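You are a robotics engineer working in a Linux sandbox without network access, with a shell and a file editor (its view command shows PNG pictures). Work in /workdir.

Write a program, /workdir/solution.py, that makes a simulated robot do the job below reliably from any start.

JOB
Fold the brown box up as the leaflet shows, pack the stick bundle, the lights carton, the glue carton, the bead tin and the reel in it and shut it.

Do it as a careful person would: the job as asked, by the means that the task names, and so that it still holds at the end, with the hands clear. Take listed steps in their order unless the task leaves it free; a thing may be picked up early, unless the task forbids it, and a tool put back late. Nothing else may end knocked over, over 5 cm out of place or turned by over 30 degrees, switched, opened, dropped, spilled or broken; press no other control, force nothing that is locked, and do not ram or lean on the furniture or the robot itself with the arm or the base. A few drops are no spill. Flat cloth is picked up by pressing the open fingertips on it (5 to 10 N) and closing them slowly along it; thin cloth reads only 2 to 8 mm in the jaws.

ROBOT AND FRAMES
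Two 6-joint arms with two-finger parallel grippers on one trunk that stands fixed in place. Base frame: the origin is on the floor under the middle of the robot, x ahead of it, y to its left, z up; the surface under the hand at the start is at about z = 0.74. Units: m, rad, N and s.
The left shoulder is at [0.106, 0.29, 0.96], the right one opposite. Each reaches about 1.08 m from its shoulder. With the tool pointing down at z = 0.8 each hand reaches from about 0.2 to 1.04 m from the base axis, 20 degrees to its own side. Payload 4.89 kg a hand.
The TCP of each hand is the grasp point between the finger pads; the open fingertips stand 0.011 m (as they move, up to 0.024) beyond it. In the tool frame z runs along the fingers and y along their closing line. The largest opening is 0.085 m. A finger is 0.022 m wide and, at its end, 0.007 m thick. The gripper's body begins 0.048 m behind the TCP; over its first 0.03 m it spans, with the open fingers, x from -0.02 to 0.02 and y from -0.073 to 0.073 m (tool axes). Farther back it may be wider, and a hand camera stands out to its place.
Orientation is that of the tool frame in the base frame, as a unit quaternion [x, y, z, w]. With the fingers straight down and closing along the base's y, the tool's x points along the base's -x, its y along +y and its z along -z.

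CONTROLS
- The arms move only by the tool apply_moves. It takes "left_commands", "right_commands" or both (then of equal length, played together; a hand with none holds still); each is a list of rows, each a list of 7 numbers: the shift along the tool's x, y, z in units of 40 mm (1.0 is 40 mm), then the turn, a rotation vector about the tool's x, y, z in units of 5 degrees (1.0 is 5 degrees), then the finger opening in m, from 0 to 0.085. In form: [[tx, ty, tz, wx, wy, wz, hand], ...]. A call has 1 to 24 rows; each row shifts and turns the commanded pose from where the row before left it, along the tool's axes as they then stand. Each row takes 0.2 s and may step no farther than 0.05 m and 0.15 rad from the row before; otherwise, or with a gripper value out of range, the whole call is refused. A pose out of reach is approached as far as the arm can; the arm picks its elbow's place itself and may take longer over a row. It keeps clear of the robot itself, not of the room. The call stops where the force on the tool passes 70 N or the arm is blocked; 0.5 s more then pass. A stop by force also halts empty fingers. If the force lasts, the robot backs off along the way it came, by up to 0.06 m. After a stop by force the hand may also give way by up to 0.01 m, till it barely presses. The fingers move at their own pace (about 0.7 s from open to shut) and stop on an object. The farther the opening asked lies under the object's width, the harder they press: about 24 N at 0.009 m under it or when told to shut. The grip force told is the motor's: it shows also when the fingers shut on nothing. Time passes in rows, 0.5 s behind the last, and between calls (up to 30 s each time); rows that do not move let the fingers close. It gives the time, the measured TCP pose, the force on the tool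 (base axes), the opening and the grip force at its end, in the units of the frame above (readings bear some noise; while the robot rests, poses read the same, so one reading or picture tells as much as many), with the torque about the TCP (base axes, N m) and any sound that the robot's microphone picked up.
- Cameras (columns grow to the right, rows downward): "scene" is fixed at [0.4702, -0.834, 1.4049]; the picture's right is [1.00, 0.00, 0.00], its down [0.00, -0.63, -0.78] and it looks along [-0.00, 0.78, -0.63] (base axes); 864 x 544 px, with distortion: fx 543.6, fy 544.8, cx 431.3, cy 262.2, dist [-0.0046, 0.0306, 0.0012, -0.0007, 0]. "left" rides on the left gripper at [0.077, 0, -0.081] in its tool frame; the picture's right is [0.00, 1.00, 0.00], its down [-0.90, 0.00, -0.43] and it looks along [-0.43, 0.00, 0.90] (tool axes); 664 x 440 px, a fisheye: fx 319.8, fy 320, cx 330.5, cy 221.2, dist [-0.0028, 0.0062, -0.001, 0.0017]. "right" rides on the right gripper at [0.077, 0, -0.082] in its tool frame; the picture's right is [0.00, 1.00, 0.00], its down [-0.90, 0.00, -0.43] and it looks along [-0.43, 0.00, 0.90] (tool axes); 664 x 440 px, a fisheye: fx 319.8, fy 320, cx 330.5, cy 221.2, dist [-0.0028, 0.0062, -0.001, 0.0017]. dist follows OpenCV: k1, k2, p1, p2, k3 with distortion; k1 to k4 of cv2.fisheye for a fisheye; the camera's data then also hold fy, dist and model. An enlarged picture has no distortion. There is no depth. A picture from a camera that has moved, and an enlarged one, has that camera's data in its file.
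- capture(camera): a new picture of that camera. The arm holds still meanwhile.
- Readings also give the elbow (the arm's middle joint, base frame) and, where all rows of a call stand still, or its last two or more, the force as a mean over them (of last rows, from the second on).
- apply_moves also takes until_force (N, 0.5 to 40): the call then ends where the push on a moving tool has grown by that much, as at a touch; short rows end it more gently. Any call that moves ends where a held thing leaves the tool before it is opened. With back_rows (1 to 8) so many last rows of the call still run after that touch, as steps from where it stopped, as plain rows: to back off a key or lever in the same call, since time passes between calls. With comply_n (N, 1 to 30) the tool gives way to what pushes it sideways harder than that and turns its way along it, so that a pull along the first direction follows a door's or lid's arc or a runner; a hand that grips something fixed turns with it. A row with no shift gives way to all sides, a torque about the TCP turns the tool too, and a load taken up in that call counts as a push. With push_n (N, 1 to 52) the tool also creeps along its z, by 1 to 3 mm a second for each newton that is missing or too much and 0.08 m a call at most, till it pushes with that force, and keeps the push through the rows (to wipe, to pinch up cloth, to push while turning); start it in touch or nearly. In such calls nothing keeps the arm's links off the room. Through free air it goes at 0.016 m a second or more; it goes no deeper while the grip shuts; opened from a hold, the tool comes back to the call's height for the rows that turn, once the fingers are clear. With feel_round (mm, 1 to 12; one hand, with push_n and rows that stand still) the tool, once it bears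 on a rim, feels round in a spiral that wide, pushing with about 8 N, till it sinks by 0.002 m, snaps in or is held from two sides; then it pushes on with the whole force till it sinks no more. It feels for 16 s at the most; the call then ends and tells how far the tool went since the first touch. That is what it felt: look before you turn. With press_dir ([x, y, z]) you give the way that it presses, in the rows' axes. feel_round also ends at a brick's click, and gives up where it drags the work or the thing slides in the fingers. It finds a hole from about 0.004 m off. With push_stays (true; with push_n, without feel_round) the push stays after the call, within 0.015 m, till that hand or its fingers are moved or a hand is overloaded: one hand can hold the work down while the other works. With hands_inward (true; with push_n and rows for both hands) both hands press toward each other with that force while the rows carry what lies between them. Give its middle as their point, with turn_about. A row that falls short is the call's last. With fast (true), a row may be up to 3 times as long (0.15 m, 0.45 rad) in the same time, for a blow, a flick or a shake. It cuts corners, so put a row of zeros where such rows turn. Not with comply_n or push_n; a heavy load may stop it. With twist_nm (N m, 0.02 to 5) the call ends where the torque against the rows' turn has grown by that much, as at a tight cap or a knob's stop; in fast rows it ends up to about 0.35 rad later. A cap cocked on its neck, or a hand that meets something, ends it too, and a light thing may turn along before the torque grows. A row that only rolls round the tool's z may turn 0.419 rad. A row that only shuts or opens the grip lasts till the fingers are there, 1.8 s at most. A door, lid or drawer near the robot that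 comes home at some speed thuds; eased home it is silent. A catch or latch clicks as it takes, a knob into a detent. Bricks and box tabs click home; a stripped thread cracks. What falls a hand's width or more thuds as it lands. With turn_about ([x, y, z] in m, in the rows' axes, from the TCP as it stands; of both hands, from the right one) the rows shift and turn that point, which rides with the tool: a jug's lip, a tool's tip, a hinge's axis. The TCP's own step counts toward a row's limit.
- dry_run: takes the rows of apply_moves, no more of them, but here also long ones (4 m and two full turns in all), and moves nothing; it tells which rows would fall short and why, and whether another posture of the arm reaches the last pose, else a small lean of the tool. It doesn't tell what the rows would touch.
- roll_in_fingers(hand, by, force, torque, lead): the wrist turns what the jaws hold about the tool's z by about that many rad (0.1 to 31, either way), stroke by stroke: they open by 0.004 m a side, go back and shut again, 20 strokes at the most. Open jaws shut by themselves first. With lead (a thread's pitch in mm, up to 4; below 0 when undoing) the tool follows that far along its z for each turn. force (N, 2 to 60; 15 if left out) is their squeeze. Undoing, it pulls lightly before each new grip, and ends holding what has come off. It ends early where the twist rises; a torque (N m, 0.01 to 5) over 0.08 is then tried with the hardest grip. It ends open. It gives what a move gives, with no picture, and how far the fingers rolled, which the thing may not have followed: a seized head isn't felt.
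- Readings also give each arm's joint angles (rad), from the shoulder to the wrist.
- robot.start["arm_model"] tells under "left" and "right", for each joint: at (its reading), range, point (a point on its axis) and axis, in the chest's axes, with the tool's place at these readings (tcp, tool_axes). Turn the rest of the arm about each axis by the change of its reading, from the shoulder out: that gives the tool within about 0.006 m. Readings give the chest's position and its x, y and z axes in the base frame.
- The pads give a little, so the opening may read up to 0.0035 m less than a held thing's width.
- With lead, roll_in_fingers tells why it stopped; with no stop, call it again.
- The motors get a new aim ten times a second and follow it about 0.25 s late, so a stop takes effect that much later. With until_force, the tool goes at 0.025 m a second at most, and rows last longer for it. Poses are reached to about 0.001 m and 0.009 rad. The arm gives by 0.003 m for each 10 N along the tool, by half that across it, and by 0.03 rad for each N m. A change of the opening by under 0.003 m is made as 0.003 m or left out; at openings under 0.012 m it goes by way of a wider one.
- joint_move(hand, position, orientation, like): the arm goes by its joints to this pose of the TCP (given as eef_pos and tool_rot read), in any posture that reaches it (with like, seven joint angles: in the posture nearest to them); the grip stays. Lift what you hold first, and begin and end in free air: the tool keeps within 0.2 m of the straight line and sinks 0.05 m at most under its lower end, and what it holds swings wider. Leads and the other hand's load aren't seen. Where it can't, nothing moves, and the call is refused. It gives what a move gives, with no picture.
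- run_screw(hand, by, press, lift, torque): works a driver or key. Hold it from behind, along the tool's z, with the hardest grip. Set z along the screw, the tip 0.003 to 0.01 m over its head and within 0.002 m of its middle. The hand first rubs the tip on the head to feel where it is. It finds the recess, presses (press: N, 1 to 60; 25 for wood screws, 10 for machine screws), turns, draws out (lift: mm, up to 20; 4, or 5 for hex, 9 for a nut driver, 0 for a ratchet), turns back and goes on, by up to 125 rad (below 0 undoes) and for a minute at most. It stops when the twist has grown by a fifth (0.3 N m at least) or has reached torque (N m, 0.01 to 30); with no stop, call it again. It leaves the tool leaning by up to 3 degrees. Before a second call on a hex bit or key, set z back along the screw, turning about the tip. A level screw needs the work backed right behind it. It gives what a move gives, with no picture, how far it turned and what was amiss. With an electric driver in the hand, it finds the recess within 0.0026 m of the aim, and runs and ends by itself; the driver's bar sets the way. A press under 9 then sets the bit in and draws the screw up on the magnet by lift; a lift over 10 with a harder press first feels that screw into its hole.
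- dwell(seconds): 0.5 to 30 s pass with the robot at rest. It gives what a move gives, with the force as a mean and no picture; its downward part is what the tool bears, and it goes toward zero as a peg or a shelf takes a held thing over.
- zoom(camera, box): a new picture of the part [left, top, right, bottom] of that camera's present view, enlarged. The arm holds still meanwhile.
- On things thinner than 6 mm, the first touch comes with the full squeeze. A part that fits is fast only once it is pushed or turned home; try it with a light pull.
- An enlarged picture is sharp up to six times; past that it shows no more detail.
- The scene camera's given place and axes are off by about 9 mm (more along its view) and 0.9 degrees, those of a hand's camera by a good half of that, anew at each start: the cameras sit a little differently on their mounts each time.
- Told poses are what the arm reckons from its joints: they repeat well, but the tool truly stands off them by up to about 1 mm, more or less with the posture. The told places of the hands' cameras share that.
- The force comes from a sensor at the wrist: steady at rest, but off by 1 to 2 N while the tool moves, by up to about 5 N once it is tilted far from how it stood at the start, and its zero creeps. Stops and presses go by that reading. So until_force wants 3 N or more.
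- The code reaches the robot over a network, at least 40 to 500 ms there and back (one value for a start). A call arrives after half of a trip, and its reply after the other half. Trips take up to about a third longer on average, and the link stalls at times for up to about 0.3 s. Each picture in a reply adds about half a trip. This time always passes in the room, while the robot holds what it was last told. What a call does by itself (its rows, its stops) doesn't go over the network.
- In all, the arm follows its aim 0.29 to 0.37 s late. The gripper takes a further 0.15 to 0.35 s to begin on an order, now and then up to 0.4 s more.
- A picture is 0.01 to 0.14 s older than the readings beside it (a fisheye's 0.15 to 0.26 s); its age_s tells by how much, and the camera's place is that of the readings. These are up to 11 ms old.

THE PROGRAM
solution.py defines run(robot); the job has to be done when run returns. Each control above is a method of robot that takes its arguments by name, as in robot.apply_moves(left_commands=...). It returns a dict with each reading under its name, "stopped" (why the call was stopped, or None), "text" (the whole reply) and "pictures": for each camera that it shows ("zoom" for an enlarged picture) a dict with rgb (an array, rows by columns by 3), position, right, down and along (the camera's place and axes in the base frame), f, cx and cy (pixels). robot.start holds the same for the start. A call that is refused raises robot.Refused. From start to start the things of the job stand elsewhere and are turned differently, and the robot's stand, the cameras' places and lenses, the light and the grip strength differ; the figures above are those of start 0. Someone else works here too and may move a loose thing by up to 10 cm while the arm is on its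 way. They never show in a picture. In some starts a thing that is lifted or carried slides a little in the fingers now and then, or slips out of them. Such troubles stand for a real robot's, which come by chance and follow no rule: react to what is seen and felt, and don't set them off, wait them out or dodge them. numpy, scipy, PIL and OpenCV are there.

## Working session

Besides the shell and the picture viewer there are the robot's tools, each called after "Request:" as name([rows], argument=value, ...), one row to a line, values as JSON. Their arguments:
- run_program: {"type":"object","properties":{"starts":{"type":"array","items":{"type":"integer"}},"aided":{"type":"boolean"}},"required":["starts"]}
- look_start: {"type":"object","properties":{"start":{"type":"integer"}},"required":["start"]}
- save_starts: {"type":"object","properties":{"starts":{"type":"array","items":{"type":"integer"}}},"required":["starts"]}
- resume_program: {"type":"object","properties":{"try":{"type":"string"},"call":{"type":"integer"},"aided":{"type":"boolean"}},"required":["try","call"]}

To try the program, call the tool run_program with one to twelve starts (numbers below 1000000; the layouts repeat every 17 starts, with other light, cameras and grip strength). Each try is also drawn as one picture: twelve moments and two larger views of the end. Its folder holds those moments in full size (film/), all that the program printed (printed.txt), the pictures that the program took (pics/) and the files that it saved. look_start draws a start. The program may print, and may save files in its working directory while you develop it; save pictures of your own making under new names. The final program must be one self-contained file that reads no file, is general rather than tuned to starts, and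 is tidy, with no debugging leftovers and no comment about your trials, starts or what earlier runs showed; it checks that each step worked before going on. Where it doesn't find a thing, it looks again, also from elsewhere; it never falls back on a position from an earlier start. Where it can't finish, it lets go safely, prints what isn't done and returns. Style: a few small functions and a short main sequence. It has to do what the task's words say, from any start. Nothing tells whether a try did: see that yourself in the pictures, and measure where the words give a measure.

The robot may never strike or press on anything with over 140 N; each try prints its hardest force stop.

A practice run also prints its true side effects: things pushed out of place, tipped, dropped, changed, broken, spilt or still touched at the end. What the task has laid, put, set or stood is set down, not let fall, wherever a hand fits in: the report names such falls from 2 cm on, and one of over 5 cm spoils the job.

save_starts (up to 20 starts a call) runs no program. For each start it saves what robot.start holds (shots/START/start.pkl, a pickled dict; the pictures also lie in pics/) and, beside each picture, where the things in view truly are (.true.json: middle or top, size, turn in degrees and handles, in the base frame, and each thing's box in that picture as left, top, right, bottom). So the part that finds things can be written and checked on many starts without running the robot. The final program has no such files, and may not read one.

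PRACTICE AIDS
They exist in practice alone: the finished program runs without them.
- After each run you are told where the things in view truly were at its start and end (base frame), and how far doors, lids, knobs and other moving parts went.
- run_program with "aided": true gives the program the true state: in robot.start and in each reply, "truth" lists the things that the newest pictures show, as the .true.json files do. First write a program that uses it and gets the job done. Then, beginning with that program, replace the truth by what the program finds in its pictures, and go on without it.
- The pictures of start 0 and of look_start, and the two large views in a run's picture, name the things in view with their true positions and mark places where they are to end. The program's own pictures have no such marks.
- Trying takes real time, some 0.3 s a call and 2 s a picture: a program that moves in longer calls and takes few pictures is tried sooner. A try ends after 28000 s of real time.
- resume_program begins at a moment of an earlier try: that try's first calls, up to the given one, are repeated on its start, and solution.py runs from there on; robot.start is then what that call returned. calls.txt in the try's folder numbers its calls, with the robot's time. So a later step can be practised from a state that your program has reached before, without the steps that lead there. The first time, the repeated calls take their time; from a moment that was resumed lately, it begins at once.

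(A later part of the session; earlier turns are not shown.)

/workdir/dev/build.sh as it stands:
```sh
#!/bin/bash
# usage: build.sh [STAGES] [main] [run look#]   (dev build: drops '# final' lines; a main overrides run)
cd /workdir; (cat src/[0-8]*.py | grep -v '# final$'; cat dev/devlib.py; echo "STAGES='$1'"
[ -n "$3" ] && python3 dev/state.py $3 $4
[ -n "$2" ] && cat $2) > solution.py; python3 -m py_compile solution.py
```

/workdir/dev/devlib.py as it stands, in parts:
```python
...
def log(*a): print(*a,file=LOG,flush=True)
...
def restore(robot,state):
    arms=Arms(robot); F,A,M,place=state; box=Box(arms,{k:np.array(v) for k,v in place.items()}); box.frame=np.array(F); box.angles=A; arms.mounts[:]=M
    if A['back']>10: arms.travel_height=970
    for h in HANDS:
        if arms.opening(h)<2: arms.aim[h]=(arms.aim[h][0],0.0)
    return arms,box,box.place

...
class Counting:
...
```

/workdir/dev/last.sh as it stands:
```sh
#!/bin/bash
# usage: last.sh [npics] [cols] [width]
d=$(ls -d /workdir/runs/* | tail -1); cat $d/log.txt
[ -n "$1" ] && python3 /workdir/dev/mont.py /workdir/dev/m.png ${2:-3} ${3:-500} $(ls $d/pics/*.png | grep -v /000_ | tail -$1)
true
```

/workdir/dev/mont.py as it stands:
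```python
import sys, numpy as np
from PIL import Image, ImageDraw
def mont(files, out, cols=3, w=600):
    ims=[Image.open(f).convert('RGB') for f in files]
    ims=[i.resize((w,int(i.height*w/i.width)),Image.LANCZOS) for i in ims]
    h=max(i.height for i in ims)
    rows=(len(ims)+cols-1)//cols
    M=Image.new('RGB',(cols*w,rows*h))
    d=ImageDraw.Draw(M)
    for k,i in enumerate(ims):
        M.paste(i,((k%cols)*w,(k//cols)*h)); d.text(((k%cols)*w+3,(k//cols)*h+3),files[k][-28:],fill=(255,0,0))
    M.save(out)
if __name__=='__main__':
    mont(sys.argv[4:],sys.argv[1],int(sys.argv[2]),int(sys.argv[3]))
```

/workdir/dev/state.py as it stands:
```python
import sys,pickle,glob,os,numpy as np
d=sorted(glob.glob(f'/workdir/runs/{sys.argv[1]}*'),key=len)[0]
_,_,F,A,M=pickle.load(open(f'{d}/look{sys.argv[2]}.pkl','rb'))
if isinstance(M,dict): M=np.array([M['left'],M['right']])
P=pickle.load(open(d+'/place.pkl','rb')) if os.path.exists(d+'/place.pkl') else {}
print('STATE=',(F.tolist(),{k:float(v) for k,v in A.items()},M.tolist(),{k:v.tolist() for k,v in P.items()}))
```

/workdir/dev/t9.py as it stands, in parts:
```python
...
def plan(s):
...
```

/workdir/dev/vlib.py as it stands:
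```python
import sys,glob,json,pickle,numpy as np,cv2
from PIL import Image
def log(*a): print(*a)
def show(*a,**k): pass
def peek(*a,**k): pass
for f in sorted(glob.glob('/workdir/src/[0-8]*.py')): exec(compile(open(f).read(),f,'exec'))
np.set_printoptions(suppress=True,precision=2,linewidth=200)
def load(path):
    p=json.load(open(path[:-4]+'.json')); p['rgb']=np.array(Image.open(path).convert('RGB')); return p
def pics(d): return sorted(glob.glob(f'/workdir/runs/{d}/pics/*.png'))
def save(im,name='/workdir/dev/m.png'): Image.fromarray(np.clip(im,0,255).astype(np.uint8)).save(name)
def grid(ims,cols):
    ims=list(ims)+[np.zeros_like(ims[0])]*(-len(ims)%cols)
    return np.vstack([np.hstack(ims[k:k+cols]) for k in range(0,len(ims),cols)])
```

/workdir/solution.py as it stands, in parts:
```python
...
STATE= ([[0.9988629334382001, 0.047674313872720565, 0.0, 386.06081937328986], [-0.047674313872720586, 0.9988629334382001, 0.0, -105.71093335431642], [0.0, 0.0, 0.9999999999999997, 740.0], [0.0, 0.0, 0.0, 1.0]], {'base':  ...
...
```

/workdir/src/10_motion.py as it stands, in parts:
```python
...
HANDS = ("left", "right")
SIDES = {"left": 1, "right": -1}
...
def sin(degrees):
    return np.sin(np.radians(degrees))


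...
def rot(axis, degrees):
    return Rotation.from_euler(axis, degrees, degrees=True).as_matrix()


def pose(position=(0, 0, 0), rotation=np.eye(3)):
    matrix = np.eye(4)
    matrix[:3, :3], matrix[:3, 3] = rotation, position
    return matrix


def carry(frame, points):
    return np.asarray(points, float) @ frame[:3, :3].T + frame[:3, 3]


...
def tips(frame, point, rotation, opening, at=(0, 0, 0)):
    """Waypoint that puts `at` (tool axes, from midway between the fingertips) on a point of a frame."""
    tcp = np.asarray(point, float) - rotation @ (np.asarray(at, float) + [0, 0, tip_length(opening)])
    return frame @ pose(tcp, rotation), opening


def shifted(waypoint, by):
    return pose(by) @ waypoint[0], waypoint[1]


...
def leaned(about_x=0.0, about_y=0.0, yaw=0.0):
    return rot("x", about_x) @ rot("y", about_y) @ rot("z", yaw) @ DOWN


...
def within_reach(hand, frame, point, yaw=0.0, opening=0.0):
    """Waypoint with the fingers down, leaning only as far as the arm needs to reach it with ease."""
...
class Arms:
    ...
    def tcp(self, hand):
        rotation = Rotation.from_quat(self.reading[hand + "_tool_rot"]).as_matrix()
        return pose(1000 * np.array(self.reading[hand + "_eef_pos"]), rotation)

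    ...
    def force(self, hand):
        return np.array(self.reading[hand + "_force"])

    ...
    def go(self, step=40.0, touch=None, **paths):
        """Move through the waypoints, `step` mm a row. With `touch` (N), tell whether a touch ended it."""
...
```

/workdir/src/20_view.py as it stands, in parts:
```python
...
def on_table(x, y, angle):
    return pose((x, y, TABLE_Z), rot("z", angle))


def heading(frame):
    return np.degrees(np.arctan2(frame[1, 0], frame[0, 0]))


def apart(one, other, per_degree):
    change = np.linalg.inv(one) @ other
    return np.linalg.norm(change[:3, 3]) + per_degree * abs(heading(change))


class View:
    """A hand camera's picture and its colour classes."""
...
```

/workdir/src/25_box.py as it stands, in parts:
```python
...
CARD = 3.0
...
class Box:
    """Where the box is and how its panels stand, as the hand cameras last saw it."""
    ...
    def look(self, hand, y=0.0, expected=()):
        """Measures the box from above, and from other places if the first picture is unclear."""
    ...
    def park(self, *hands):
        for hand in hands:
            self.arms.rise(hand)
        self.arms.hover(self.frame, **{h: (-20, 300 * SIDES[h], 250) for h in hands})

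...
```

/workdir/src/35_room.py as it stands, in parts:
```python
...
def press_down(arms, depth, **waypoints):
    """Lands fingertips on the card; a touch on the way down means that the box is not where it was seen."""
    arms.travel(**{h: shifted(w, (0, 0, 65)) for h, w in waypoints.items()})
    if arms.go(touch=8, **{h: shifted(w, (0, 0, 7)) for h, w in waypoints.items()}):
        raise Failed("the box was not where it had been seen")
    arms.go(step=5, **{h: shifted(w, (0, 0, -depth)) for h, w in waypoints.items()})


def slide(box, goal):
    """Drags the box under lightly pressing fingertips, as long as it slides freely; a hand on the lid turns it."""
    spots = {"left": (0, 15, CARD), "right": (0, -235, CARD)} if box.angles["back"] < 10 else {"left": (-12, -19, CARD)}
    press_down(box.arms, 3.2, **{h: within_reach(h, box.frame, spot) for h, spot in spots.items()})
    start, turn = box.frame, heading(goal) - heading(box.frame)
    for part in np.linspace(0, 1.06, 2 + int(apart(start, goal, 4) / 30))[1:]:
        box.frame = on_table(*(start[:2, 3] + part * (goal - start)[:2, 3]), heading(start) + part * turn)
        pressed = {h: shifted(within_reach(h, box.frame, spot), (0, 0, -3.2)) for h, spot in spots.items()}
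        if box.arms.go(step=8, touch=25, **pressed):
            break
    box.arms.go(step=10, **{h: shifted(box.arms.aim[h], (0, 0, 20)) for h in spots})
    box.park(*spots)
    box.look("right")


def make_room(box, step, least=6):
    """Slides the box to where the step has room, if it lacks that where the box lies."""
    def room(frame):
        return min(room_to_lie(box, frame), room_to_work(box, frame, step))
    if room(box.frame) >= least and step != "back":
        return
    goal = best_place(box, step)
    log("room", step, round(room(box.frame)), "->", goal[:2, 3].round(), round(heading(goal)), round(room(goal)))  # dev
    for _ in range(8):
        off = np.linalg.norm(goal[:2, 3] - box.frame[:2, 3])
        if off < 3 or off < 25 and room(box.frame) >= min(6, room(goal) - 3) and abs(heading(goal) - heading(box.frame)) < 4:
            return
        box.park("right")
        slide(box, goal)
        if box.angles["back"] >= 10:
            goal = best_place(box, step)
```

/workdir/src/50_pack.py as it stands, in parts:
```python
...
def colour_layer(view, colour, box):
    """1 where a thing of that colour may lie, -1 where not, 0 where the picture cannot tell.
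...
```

Request:
resume_program(try="062_start211", call=146, aided=true)

```text
start 211: the program ran to its end; ended at 733 s after 140 calls; force stops 0; side effects: none; picture: runs/065_start211/film.png
truly, at the start (base frame, m): brown box middle [0.427, -0.198, 0.741], turned 177.0 degrees; stick bundle middle [0.511, 0.184, 0.754], turned -166.0 degrees; brown box inside top [0.427, -0.2, 0.743], turned 177.0 degrees; lights carton middle [0.493, 0.253, 0.754], turned -166.0 degrees; glue carton middle [0.477, 0.317, 0.753], turned -166.0 degrees; bead tin middle [0.501, 0.393, 0.753], turned -166.0 degrees; reel middle [0.419, 0.372, 0.754], turned -166.0 degrees; brown box leaflet middle [0.681, -0.151, 0.873], turned -79.0 degrees; brown box left front ear middle [0.54, -0.091, 0.741], turned to -0.0 degrees (shut 90.0, open 0.0); brown box left side middle [0.534, -0.204, 0.741], turned to -0.0 degrees (shut 90.0, open 0.0); brown box front wall middle [0.433, -0.086, 0.741], turned to -0.0 degrees (shut 90.0, open 0.0); brown box wall top middle [0.435, -0.057, 0.741], turned to -0.0 degrees (shut 90.0, open 0.0); brown box inner wall middle [0.436, -0.029, 0.741], turned to -0.0 degrees (shut 90.0, open 0.0); brown box left back ear middle [0.529, -0.315, 0.741], turned to 0.0 degrees (shut 90.0, open 0.0); brown box back wall middle [0.422, -0.31, 0.741], turned to -0.0 degrees (shut 90.0, open 0.0); brown box right front ear middle [0.326, -0.08, 0.741], turned to -0.0 degrees (shut 90.0, open 0.0)
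truly, at the end (base frame, m): brown box middle [0.39, -0.11, 0.741], turned 178.0 degrees; stick bundle middle [0.511, 0.184, 0.754], turned -166.0 degrees; brown box inside top [0.39, -0.112, 0.743], turned 178.0 degrees; lights carton middle [0.493, 0.253, 0.754], turned -166.0 degrees; glue carton middle [0.477, 0.317, 0.753], turned -166.0 degrees; bead tin middle [0.501, 0.393, 0.753], turned -166.0 degrees; reel middle [0.419, 0.372, 0.754], turned -166.0 degrees; brown box right side middle [0.305, -0.107, 0.767], turned to 80.4 degrees (shut 90.0, open 0.0); brown box right front ear middle [0.337, -0.023, 0.772], turned to 86.6 degrees (shut 90.0, open 0.0); brown box left side middle [0.476, -0.113, 0.767], turned to 81.5 degrees (shut 90.0, open 0.0); brown box right back ear middle [0.3, -0.218, 0.767], turned to -0.7 degrees (shut 90.0, open 0.0); brown box left front ear middle [0.48, -0.001, 0.767], turned to -0.7 degrees (shut 90.0, open 0.0); brown box left back ear middle [0.472, -0.225, 0.767], turned to -0.7 degrees (shut 90.0, open 0.0); brown box front wall middle [0.394, 0.002, 0.742], turned to 0.0 degrees (shut 90.0, open 0.0); brown box back wall middle [0.386, -0.222, 0.741], turned to -0.0 degrees (shut 90.0, open 0.0); brown box wall top middle [0.396, 0.031, 0.742], turned to -0.0 degrees (shut 90.0, open 0.0)
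truly, parts that move: brown box left front ear turns from 90 (shut) to 0 (open) degrees: -0 at the start, -0.7 to -0 on the way, -0.7 at the end; brown box left side turns from 90 (shut) to 0 (open) degrees: -0 at the start, -0 to 81.5 on the way, 81.5 at the end; brown box front wall turns from 90 (shut) to 0 (open) degrees: -0 at the start, -0 to 0.1 on the way, 0 at the end; brown box wall top turns from 90 (shut) to 0 (open) degrees: -0 at the start, -0 to -0 on the way, -0 at the end; brown box inner wall turns from 90 (shut) to 0 (open) degrees: -0 at the start, -0 to -0 on the way, -0 at the end; brown box left back ear turns from 90 (shut) to 0 (open) degrees: 0 at the start, -0.7 to 0 on the way, -0.7 at the end; brown box back wall turns from 90 (shut) to 0 (open) degrees: -0 at the start, -0 to 0.2 on the way, -0 at the end; brown box right front ear turns from 90 (shut) to 0 (open) degrees: -0 at the start, -0 to 86.9 on the way, 86.6 at the end
```

```bash
cd /workdir && dev/last.sh | grep ">>" | sed 's/array//g' | cut -c1-230
```

```text
>> {'depth': 3.2, 'step': 1, 'touch': 15} TOUCH [([-2.,  2.,  7.]), ([-2., -1.,  7.])] [([0., 1., 5.]), ([-0., -1.,  4.])] [8, 8] [6, 7]
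>> {'depth': 3.2, 'step': 2, 'touch': 15} TOUCH [([-1.,  2.,  7.]), ([-2., -1.,  9.])] [([1., 1., 7.]), ([ 3., -1.,  6.])] [3, 3] [2, 2]
>> {'depth': 3.2, 'step': 3, 'touch': 15} TOUCH [([-1.,  2.,  7.]), ([-2.,  0.,  9.])] [([1., 1., 5.]), ([ 2., -1.,  4.])] [7, 7] [5, 6]
>> {'depth': 3.2, 'step': 4, 'touch': 15} TOUCH [([-2.,  3.,  7.]), ([-2.,  1.,  9.])] [([0., 1., 0.]), ([ 2., -1.,  4.])] [3, 4] [3, 3]
>> {'depth': 1.5, 'step': 2, 'touch': 15} TOUCH [([-1.,  1.,  2.]), ([-1., -0.,  3.])] [([-1.,  1.,  0.]), ([ 1., -0.,  4.])] [29, 29] [14, 14]
>> {'depth': 1.5, 'step': 3, 'touch': 15} TOUCH [([-1.,  1.,  2.]), ([-1.,  0.,  4.])] [([0., 1., 4.]), ([ 0., -0.,  2.])] [2, 3] [0, 0]
>> {'depth': 1.5, 'step': 4, 'touch': 15} TOUCH [([-1.,  1.,  3.]), ([-1.,  1.,  4.])] [([-0.,  2.,  3.]), ([ 2., -1.,  4.])] [9, 10] [5, 6]
>> {'depth': 6, 'step': 2, 'touch': 15} TOUCH [([-3.,  3., 12.]), ([-3., -0., 15.])] [([-0.,  0.,  0.]), ([ 0., -0.,  3.])] [4, 4] [3, 4]
```

```bash
cd /workdir && python3 - <<'EOF'
p='src/35_room.py'; s=open(p).read()
a=s.index('def slide(box, goal):'); b=s.index('def make_room(')
s=s[:a]+'''def slide(box, goal):
    """Drags the box under a lightly pressing fingertip; to turn it, the other hand pins the lid now and then."""
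    arms, start, turn = box.arms, box.frame, heading(goal) - heading(box.frame)
    flat = box.angles["back"] < 10
    spot, pin = (0, 15, CARD) if flat else (-12, -19, CARD), (0, -235, CARD)

    def drag(frame):
        arms.go(step=8, left=shifted(within_reach("left", frame, spot), (0, 0, -3.2)), touch=PROBE) and log("PROBE")
        box.frame = frame
    press_down(arms, 3.2, left=within_reach("left", start, spot))
    for part in np.linspace(0, 1.1, 2 + int(abs(turn) / 8))[1:]:
        frame = on_table(*(start[:2, 3] + part * (goal - start)[:2, 3]), heading(start) + part * turn)
        anchor = pin if flat and abs(turn) > 3 else spot
        drag(pose(carry(frame, anchor) - carry(box.frame, anchor)) @ box.frame)
        if anchor is pin:
            press_down(arms, 5, right=within_reach("right", box.frame, pin))
            drag(frame)
            arms.go(right=shifted(arms.aim["right"], (0, 0, 30)))
    box.frame = goal
    arms.go(step=10, left=shifted(arms.aim["left"], (0, 0, 20)))
    box.park(*HANDS)
    box.look("right")


'''+s[b:]
open(p,'w').write(s)
EOF
cat > dev/x7.py <<'EOF'
PROBE=20
def run(robot):
    robot=Counting(robot); arms,box,_=restore(robot,STATE)
    box.park(*HANDS); box.look('right'); box.park('right'); home=box.frame
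    for x,y,t in [(50,0,0),(-50,0,0),(30,8,15),(-20,0,-15),(100,-60,0),(0,0,25),(0,0,-25)]:
        start=box.frame; box.park('right')
        try: slide(box,start@pose((x,y,0),rot('z',t)))
        except Failed as e: log('>>',e); box.park(*HANDS); box.look('right')
        E=np.linalg.inv(start)@box.frame; log('>>',(x,y,t),E[:2,3],round(heading(E),1))
EOF
dev/build.sh "" dev/x7.py 062_start211 21
```

```text
(no output)
```

Request:
resume_program(try="062_start211", call=146, aided=true)

```text
start 211: the program ran to its end; ended at 785 s after 167 calls; force stops 0; side effects: none; picture: runs/066_start211/film.png
truly, at the start (base frame, m): brown box middle [0.427, -0.198, 0.741], turned 177.0 degrees; stick bundle middle [0.511, 0.184, 0.754], turned -166.0 degrees; brown box inside top [0.427, -0.2, 0.743], turned 177.0 degrees; lights carton middle [0.493, 0.253, 0.754], turned -166.0 degrees; glue carton middle [0.477, 0.317, 0.753], turned -166.0 degrees; bead tin middle [0.501, 0.393, 0.753], turned -166.0 degrees; reel middle [0.419, 0.372, 0.754], turned -166.0 degrees; brown box leaflet middle [0.681, -0.151, 0.873], turned -79.0 degrees; brown box left front ear middle [0.54, -0.091, 0.741], turned to -0.0 degrees (shut 90.0, open 0.0); brown box left side middle [0.534, -0.204, 0.741], turned to -0.0 degrees (shut 90.0, open 0.0); brown box front wall middle [0.433, -0.086, 0.741], turned to -0.0 degrees (shut 90.0, open 0.0); brown box wall top middle [0.435, -0.057, 0.741], turned to -0.0 degrees (shut 90.0, open 0.0); brown box inner wall middle [0.436, -0.029, 0.741], turned to -0.0 degrees (shut 90.0, open 0.0); brown box left back ear middle [0.529, -0.315, 0.741], turned to 0.0 degrees (shut 90.0, open 0.0); brown box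 back wall middle [0.422, -0.31, 0.741], turned to -0.0 degrees (shut 90.0, open 0.0); brown box right front ear middle [0.326, -0.08, 0.741], turned to -0.0 degrees (shut 90.0, open 0.0)
truly, at the end (base frame, m): brown box middle [0.3, -0.091, 0.741], turned -177.0 degrees; stick bundle middle [0.511, 0.184, 0.754], turned -166.0 degrees; brown box inside top [0.3, -0.093, 0.743], turned -177.0 degrees; lights carton middle [0.493, 0.253, 0.754], turned -166.0 degrees; glue carton middle [0.477, 0.317, 0.753], turned -166.0 degrees; bead tin middle [0.501, 0.393, 0.753], turned -166.0 degrees; reel middle [0.419, 0.372, 0.754], turned -166.0 degrees; brown box left side middle [0.388, -0.086, 0.766], turned to 73.2 degrees (shut 90.0, open 0.0); brown box left back ear middle [0.395, -0.198, 0.766], turned to -0.6 degrees (shut 90.0, open 0.0); brown box left front ear middle [0.382, 0.026, 0.766], turned to -0.6 degrees (shut 90.0, open 0.0); brown box right front ear middle [0.238, -0.01, 0.772], turned to 86.4 degrees (shut 90.0, open 0.0); brown box right side middle [0.214, -0.096, 0.767], turned to 80.4 degrees (shut 90.0, open 0.0); brown box back wall middle [0.306, -0.204, 0.742], turned to 0.0 degrees (shut 90.0, open 0.0); brown box front wall middle [0.293, 0.021, 0.742], turned to 0.0 degrees (shut 90.0, open 0.0); brown box right back ear middle [0.22, -0.208, 0.767], turned to -0.6 degrees (shut 90.0, open 0.0); brown box wall top middle [0.291, 0.049, 0.742], turned to -0.0 degrees (shut 90.0, open 0.0)
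truly, parts that move: brown box left front ear turns from 90 (shut) to 0 (open) degrees: -0 at the start, -0.7 to -0 on the way, -0.6 at the end; brown box left side turns from 90 (shut) to 0 (open) degrees: -0 at the start, -0 to 81.5 on the way, 73.2 at the end; brown box front wall turns from 90 (shut) to 0 (open) degrees: -0 at the start, -0 to 0.1 on the way, 0 at the end; brown box wall top turns from 90 (shut) to 0 (open) degrees: -0 at the start, -0 to -0 on the way, -0 at the end; brown box inner wall turns from 90 (shut) to 0 (open) degrees: -0 at the start, -0 to -0 on the way, -0 at the end; brown box left back ear turns from 90 (shut) to 0 (open) degrees: 0 at the start, -0.7 to 0 on the way, -0.6 at the end; brown box back wall turns from 90 (shut) to 0 (open) degrees: -0 at the start, -0 to 0.2 on the way, 0 at the end; brown box right front ear turns from 90 (shut) to 0 (open) degrees: -0 at the start, -0 to 86.9 on the way, 86.4 at the end
```

```bash
cd /workdir && dev/last.sh | grep -v "look#" | cut -c1-60
```

```text
STOP stopped in row 6 (left hand): the force on the tool cha
PROBE
>> (50, 0, 0) [20.  -3.1] -0.7
>> (-50, 0, 0) [-34.1  -0.7] 1.9
STOP stopped in row 2 (left hand): the force on the tool cha
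PROBE
STOP stopped in row 2 (left hand): the force on the tool cha
PROBE
>> (30, 8, 15) [11.9  0.6] -0.5
>> (-20, 0, -15) [-49.    2.9] 2.6
STOP stopped in row 2 (left hand): the force on the tool cha
PROBE
>> (100, -60, 0) [ 3.4 -1.8] -0.0
STOP stopped in row 2 (left hand): the force on the tool cha
PROBE
STOP stopped in row 2 (left hand): the force on the tool cha
PROBE
STOP stopped in row 4 (left hand): the force on the tool cha
PROBE
STOP stopped in row 3 (left hand): the force on the tool cha
PROBE
>> (0, 0, 25) [23.7  3. ] -1.0
>> (0, 0, -25) [-61.3  10.1] 3.8
```

```bash
cd /workdir && python3 - <<'EOF'
p='src/35_room.py'; s=open(p).read()
a=s.index('def slide(box, goal):'); b=s.index('def make_room(')
s=s[:a]+'''def slide(box, goal):
    """Drags the box under lightly pressing fingertips; the second hand, on the lid, turns it."""
    spots = {"left": (0, 15, CARD), "right": (0, -235, CARD)} if box.angles["back"] < 10 else {"left": (-12, -19, CARD)}
    press_down(box.arms, 3.2, **{h: within_reach(h, box.frame, spot) for h, spot in spots.items()})
    start, turn = box.frame, heading(goal) - heading(box.frame)
    for part in np.linspace(0, 1.06, 2 + int(apart(start, goal, 4) / 30))[1:]:
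        box.frame = on_table(*(start[:2, 3] + part * (goal - start)[:2, 3]), heading(start) + part * turn)
        box.arms.go(step=8, **{h: shifted(within_reach(h, box.frame, spot), (0, 0, -3.2)) for h, spot in spots.items()})
    box.arms.go(step=10, **{h: shifted(box.arms.aim[h], (0, 0, 20)) for h in spots})
    box.park(*spots)
    box.look("right")


'''+s[b:]
open(p,'w').write(s)
EOF
cat > dev/x7.py <<'EOF'
def dslide(box, by, depth=3.2, step=8, touch=15, back=False, lean=0, yaw=0, push=None):
    arms=box.arms
    spots = {"left": (0, 15, CARD), "right": (0, -235, CARD)}
    def W(h,f): return tips(f,np.add(spots[h],(0,0,(6.5 if yaw else 11)*abs(sin(lean)))),leaned(0,lean,yaw*-SIDES[h]),0) if lean else within_reach(h,f,spots[h])
    press_down(arms, depth, **{h: W(h, box.frame) for h in spots}); F0=[np.round(arms.force(h)) for h in spots]
    start=box.frame; goal=start@pose((by,0,0))
    t=arms.go(step=step, touch=touch, **{h: shifted(W(h, goal), (0, 0, -depth)) for h in spots})
    FF=[np.round(arms.force(h)) for h in spots]; went=[round(float(np.linalg.norm(arms.tcp(h)[:2,3]-W(h,start)[0][:2,3]))) for h in spots]
    arms.go(step=10, **{h: shifted(arms.aim[h], (0, 0, 20)) for h in spots})
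    box.park(*spots); box.look("right")
    if not back: log('>>',dict(depth=depth,lean=lean,yaw=yaw,touch=touch),'TOUCH' if t else 'free',F0,FF,went,[round(float(np.linalg.norm(carry(box.frame,s)-carry(start,s)))) for s in spots.values()])
def run(robot):
    robot=Counting(robot); arms,box,_=restore(robot,STATE)
    box.park(*HANDS); box.look('right'); box.park('right'); home=box.frame
    for how in [dict(lean=15),dict(lean=22),dict(lean=30),dict(lean=15,yaw=90),dict(lean=25,yaw=90),dict(lean=22,depth=5),dict(lean=22)]:
        try: dslide(box,50,**how)
        except Failed as e: log('>>',how,e); box.park(*HANDS)
        off=(np.linalg.inv(home)@box.frame)[0,3]
        if off>8: dslide(box,-off*1.3,touch=None,back=True)
EOF
dev/build.sh "" dev/x7.py 062_start211 21
```

```text
(no output)
```

Request:
resume_program(try="062_start211", call=146, aided=true)

```text
start 211: the program ran to its end; ended at 734 s after 140 calls; force stops 0; side effects: none; picture: runs/067_start211/film.png
truly, at the start (base frame, m): brown box middle [0.427, -0.198, 0.741], turned 177.0 degrees; stick bundle middle [0.511, 0.184, 0.754], turned -166.0 degrees; brown box inside top [0.427, -0.2, 0.743], turned 177.0 degrees; lights carton middle [0.493, 0.253, 0.754], turned -166.0 degrees; glue carton middle [0.477, 0.317, 0.753], turned -166.0 degrees; bead tin middle [0.501, 0.393, 0.753], turned -166.0 degrees; reel middle [0.419, 0.372, 0.754], turned -166.0 degrees; brown box leaflet middle [0.681, -0.151, 0.873], turned -79.0 degrees; brown box left front ear middle [0.54, -0.091, 0.741], turned to -0.0 degrees (shut 90.0, open 0.0); brown box left side middle [0.534, -0.204, 0.741], turned to -0.0 degrees (shut 90.0, open 0.0); brown box front wall middle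 [0.433, -0.086, 0.741], turned to -0.0 degrees (shut 90.0, open 0.0); brown box wall top middle [0.435, -0.057, 0.741], turned to -0.0 degrees (shut 90.0, open 0.0); brown box inner wall middle [0.436, -0.029, 0.741], turned to -0.0 degrees (shut 90.0, open 0.0); brown box left back ear middle [0.529, -0.315, 0.741], turned to 0.0 degrees (shut 90.0, open 0.0); brown box back wall middle [0.422, -0.31, 0.741], turned to -0.0 degrees (shut 90.0, open 0.0); brown box right front ear middle [0.326, -0.08, 0.741], turned to -0.0 degrees (shut 90.0, open 0.0)
truly, at the end (base frame, m): brown box middle [0.393, -0.111, 0.742], turned 177.0 degrees; stick bundle middle [0.511, 0.184, 0.754], turned -166.0 degrees; brown box inside top [0.393, -0.113, 0.743], turned 177.0 degrees; lights carton middle [0.493, 0.253, 0.754], turned -166.0 degrees; glue carton middle [0.477, 0.317, 0.753], turned -166.0 degrees; bead tin middle [0.501, 0.393, 0.753], turned -166.0 degrees; reel middle [0.419, 0.372, 0.754], turned -166.0 degrees; brown box right side middle [0.307, -0.107, 0.767], turned to 80.4 degrees (shut 90.0, open 0.0); brown box right front ear middle [0.34, -0.023, 0.772], turned to 86.5 degrees (shut 90.0, open 0.0); brown box left side middle [0.481, -0.116, 0.766], turned to 74.2 degrees (shut 90.0, open 0.0); brown box right back ear middle [0.301, -0.218, 0.767], turned to -0.7 degrees (shut 90.0, open 0.0); brown box front wall middle [0.399, 0.001, 0.742], turned to 0.0 degrees (shut 90.0, open 0.0); brown box back wall middle [0.387, -0.223, 0.742], turned to -0.0 degrees (shut 90.0, open 0.0); brown box left front ear middle [0.487, -0.003, 0.766], turned to -0.7 degrees (shut 90.0, open 0.0); brown box left back ear middle [0.476, -0.227, 0.766], turned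 to -0.7 degrees (shut 90.0, open 0.0); brown box wall top middle [0.4, 0.03, 0.742], turned to -0.0 degrees (shut 90.0, open 0.0)
truly, parts that move: brown box left front ear turns from 90 (shut) to 0 (open) degrees: -0 at the start, -0.7 to -0 on the way, -0.7 at the end; brown box left side turns from 90 (shut) to 0 (open) degrees: -0 at the start, -0 to 81.5 on the way, 74.2 at the end; brown box front wall turns from 90 (shut) to 0 (open) degrees: -0 at the start, -0 to 0.1 on the way, 0 at the end; brown box wall top turns from 90 (shut) to 0 (open) degrees: -0 at the start, -0 to -0 on the way, -0 at the end; brown box inner wall turns from 90 (shut) to 0 (open) degrees: -0 at the start, -0 to -0 on the way, -0 at the end; brown box left back ear turns from 90 (shut) to 0 (open) degrees: 0 at the start, -0.7 to 0 on the way, -0.7 at the end; brown box back wall turns from 90 (shut) to 0 (open) degrees: -0 at the start, -0 to 0.2 on the way, -0 at the end; brown box right front ear turns from 90 (shut) to 0 (open) degrees: -0 at the start, -0 to 86.9 on the way, 86.5 at the end
```

```bash
cd /workdir && dev/last.sh | grep ">>\|STOP" | sed 's/array//g; s/: the force.*//' | cut -c1-230
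```

```text
STOP stopped in row 2 (left hand)
>> {'depth': 3.2, 'lean': 15, 'yaw': 0, 'touch': 15} TOUCH [([-2.,  2.,  8.]), ([-2., -1.,  8.])] [([-0.,  0., -1.]), ([1., 2., 4.])] [3, 4] [4, 4]
STOP stopped in row 2 (right hand)
>> {'depth': 3.2, 'lean': 22, 'yaw': 0, 'touch': 15} TOUCH [([-2.,  2.,  8.]), ([-3.,  0., 10.])] [([2., 1., 4.]), ([ 1., -0.,  5.])] [5, 5] [4, 4]
STOP stopped in row 3 (right hand)
>> {'depth': 3.2, 'lean': 30, 'yaw': 0, 'touch': 15} TOUCH [([-1.,  2.,  7.]), ([-3., -0.,  8.])] [([2., 0., 5.]), ([0., 1., 4.])] [12, 11] [8, 8]
STOP stopped in row 6 (right hand)
>> {'depth': 3.2, 'lean': 15, 'yaw': 90, 'touch': 15} TOUCH [([-0.,  1.,  5.]), ([-1.,  0.,  5.])] [([ 2., -0.,  4.]), ([1., 0., 4.])] [34, 34] [24, 24]
STOP stopped in row 5 (right hand)
>> {'depth': 3.2, 'lean': 25, 'yaw': 90, 'touch': 15} TOUCH [([-1.,  2.,  3.]), ([-2., -1.,  4.])] [([2., 2., 3.]), ([ 0., -0.,  2.])] [24, 23] [14, 16]
STOP stopped in row 2 (right hand)
>> {'depth': 5, 'lean': 22, 'yaw': 0, 'touch': 15} TOUCH [([-2.,  2., 11.]), ([-2., -0., 12.])] [([-0.,  1.,  2.]), ([-1.,  1.,  1.])] [3, 3] [5, 5]
STOP stopped in row 3 (right hand)
>> {'depth': 3.2, 'lean': 22, 'yaw': 0, 'touch': 15} TOUCH [([-2.,  1.,  7.]), ([-3., -1., 11.])] [([1., 1., 0.]), ([-1., -1.,  0.])] [6, 6] [6, 6]
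```

```bash
cd /workdir && python3 - <<'EOF'
p='src/35_room.py'; s=open(p).read()
old=s[s.index("    for part in np.linspace(0, 1.06"):s.index("    box.arms.go(step=10, **{h: shifted(box.arms.aim[h]")]
new='''    with suppress(Failed):  # if the drag is cut short, the look that follows tells how far it got
        for part in np.linspace(0, 1.06, 2 + int(apart(start, goal, 4) / 30))[1:]:
            box.frame = on_table(*(start[:2, 3] + part * (goal - start)[:2, 3]), heading(start) + part * turn)
            box.arms.go(step=8, **{h: shifted(within_reach(h, box.frame, spots[h]), (0, 0, -3.2)) for h in spots})
'''
open(p,'w').write(s.replace(old,new))
EOF
cat > dev/d2.py <<'EOF'
exec(open('/workdir/dev/vlib.py').read())
import os,types,re
def case(run,n):
    """view, box, truth of look number n"""
    d='/workdir/runs/'+run; P=[p for p in sorted(glob.glob(d+'/pics/*.png'),key=lambda p:int(os.path.basename(p).split('_')[0])) if '/000_' not in p]
    k=max(j for j in (int(p.split('look')[-1][:-4]) for p in glob.glob(d+'/look*.pkl')) if j<=n)
    box=Box(types.SimpleNamespace(),pickle.load(open(d+'/place.pkl','rb'))); _,_,box.frame,box.angles,M=pickle.load(open(f'{d}/look{k}.pkl','rb'))
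    T=pickle.load(open(d+'/truths.pkl','rb'))
    return View(load(P[n-1]),'left' if 'left' in P[n-1] else 'right',M),box,T[n-1]
EOF
cat > dev/t22.py <<'EOF'
exec(open('/workdir/dev/d2.py').read())
ims=[]
for run,n in [('062_start204',51),('062_start205',53),('062_start206',54),('062_start207',50),('062_start208',46),('062_start209',49),('062_start209',67),('062_start210',65),('062_start211',80),('056_start119',49),('056_start119',53),('056_start119',75)]:
    V,box,T=case(run,n); t=T.get('stick bundle')
    if not t: print(run,n,'none'); continue
    F=pose(np.array(t['centre'])*1000+(0,0,10),rot('z',t['yaw'])); L=colour_layer(V,'wood',box)
    rgb=np.dstack([V.plan(V.rgb[...,c],F,100,1) for c in range(3)]); l=V.plan(L,F,100,1); w=V.plan(V.warmth,F,100,1)
    ims.append(np.vstack([rgb,np.dstack([127+127*l]*3),np.dstack([w*300]*3)]))
save(grid(ims,6))
EOF
python3 dev/t22.py; for r in 051_start100 052_start6 056_start107 051_start139 051_start18 048_start3; do grep -B1 -A3 "no longer" runs/$r/log.txt | grep "see#\|at#" | cut -c1-70; python3 -c "
import pickle;print('tray',pickle.load(open('runs/$r/place.pkl','rb'))['tray'][:2].round(1).tolist())"; done
```

```text
  at#47 reel 0.00 859,96,0 err 152.1,-85.0,-1.0 yaw 11 tilt 0
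  see#50 reel 0.98 706,182,0 err -0.6,1.0,-1.0 yaw 11 tilt 0
tray [[1.0, -0.0, 0.0, 645.0], [0.0, 1.0, 0.0, 190.0]]
  see#54 stick bundle 0.91 465,24,20 err -0.3,-0.2,-1.0 yaw -0 tilt 0
tray [[0.9, -0.3, 0.0, 433.0], [0.3, 0.9, 0.0, 88.8]]
  at#53 lights carton 0.55 551,96,-103 err -9.8,27.9,-1.0 yaw -41 tilt
  see#56 lights carton 0.84 523,91,-63 err 2.1,-0.3,-1.0 yaw -1 tilt 0
tray [[0.8, -0.5, 0.0, 456.3], [0.5, 0.8, 0.0, 128.5]]
  at#35 bead tin 0.00 650,-53,0 err 185.9,-305.3,-0.5 yaw 36 tilt 0
  see#38 bead tin 0.81 465,253,0 err 0.9,1.1,-0.5 yaw 36 tilt 0
tray [[0.4, -0.9, 0.0, 431.3], [0.9, 0.4, 0.0, 263.3]]
  at#29 glue carton 0.00 665,134,51 err 89.2,-262.9,-0.5 yaw 23 tilt 0
  see#32 glue carton 0.78 405,228,-61 err 1.8,0.2,-0.5 yaw 1 tilt 0
tray [[0.5, 0.9, 0.0, 424.5], [-0.9, 0.5, 0.0, 248.6]]
  at#29 glue carton nan 572,335,60 err 140.5,-137.0,-0.5 yaw 5 tilt 0
  see#32 glue carton 0.90 383,282,55 err 0.9,0.4,-0.5 yaw -0 tilt 0
tray [[0.4, -0.9, 0.0, 435.3], [0.9, 0.4, 0.0, 280.7]]
```

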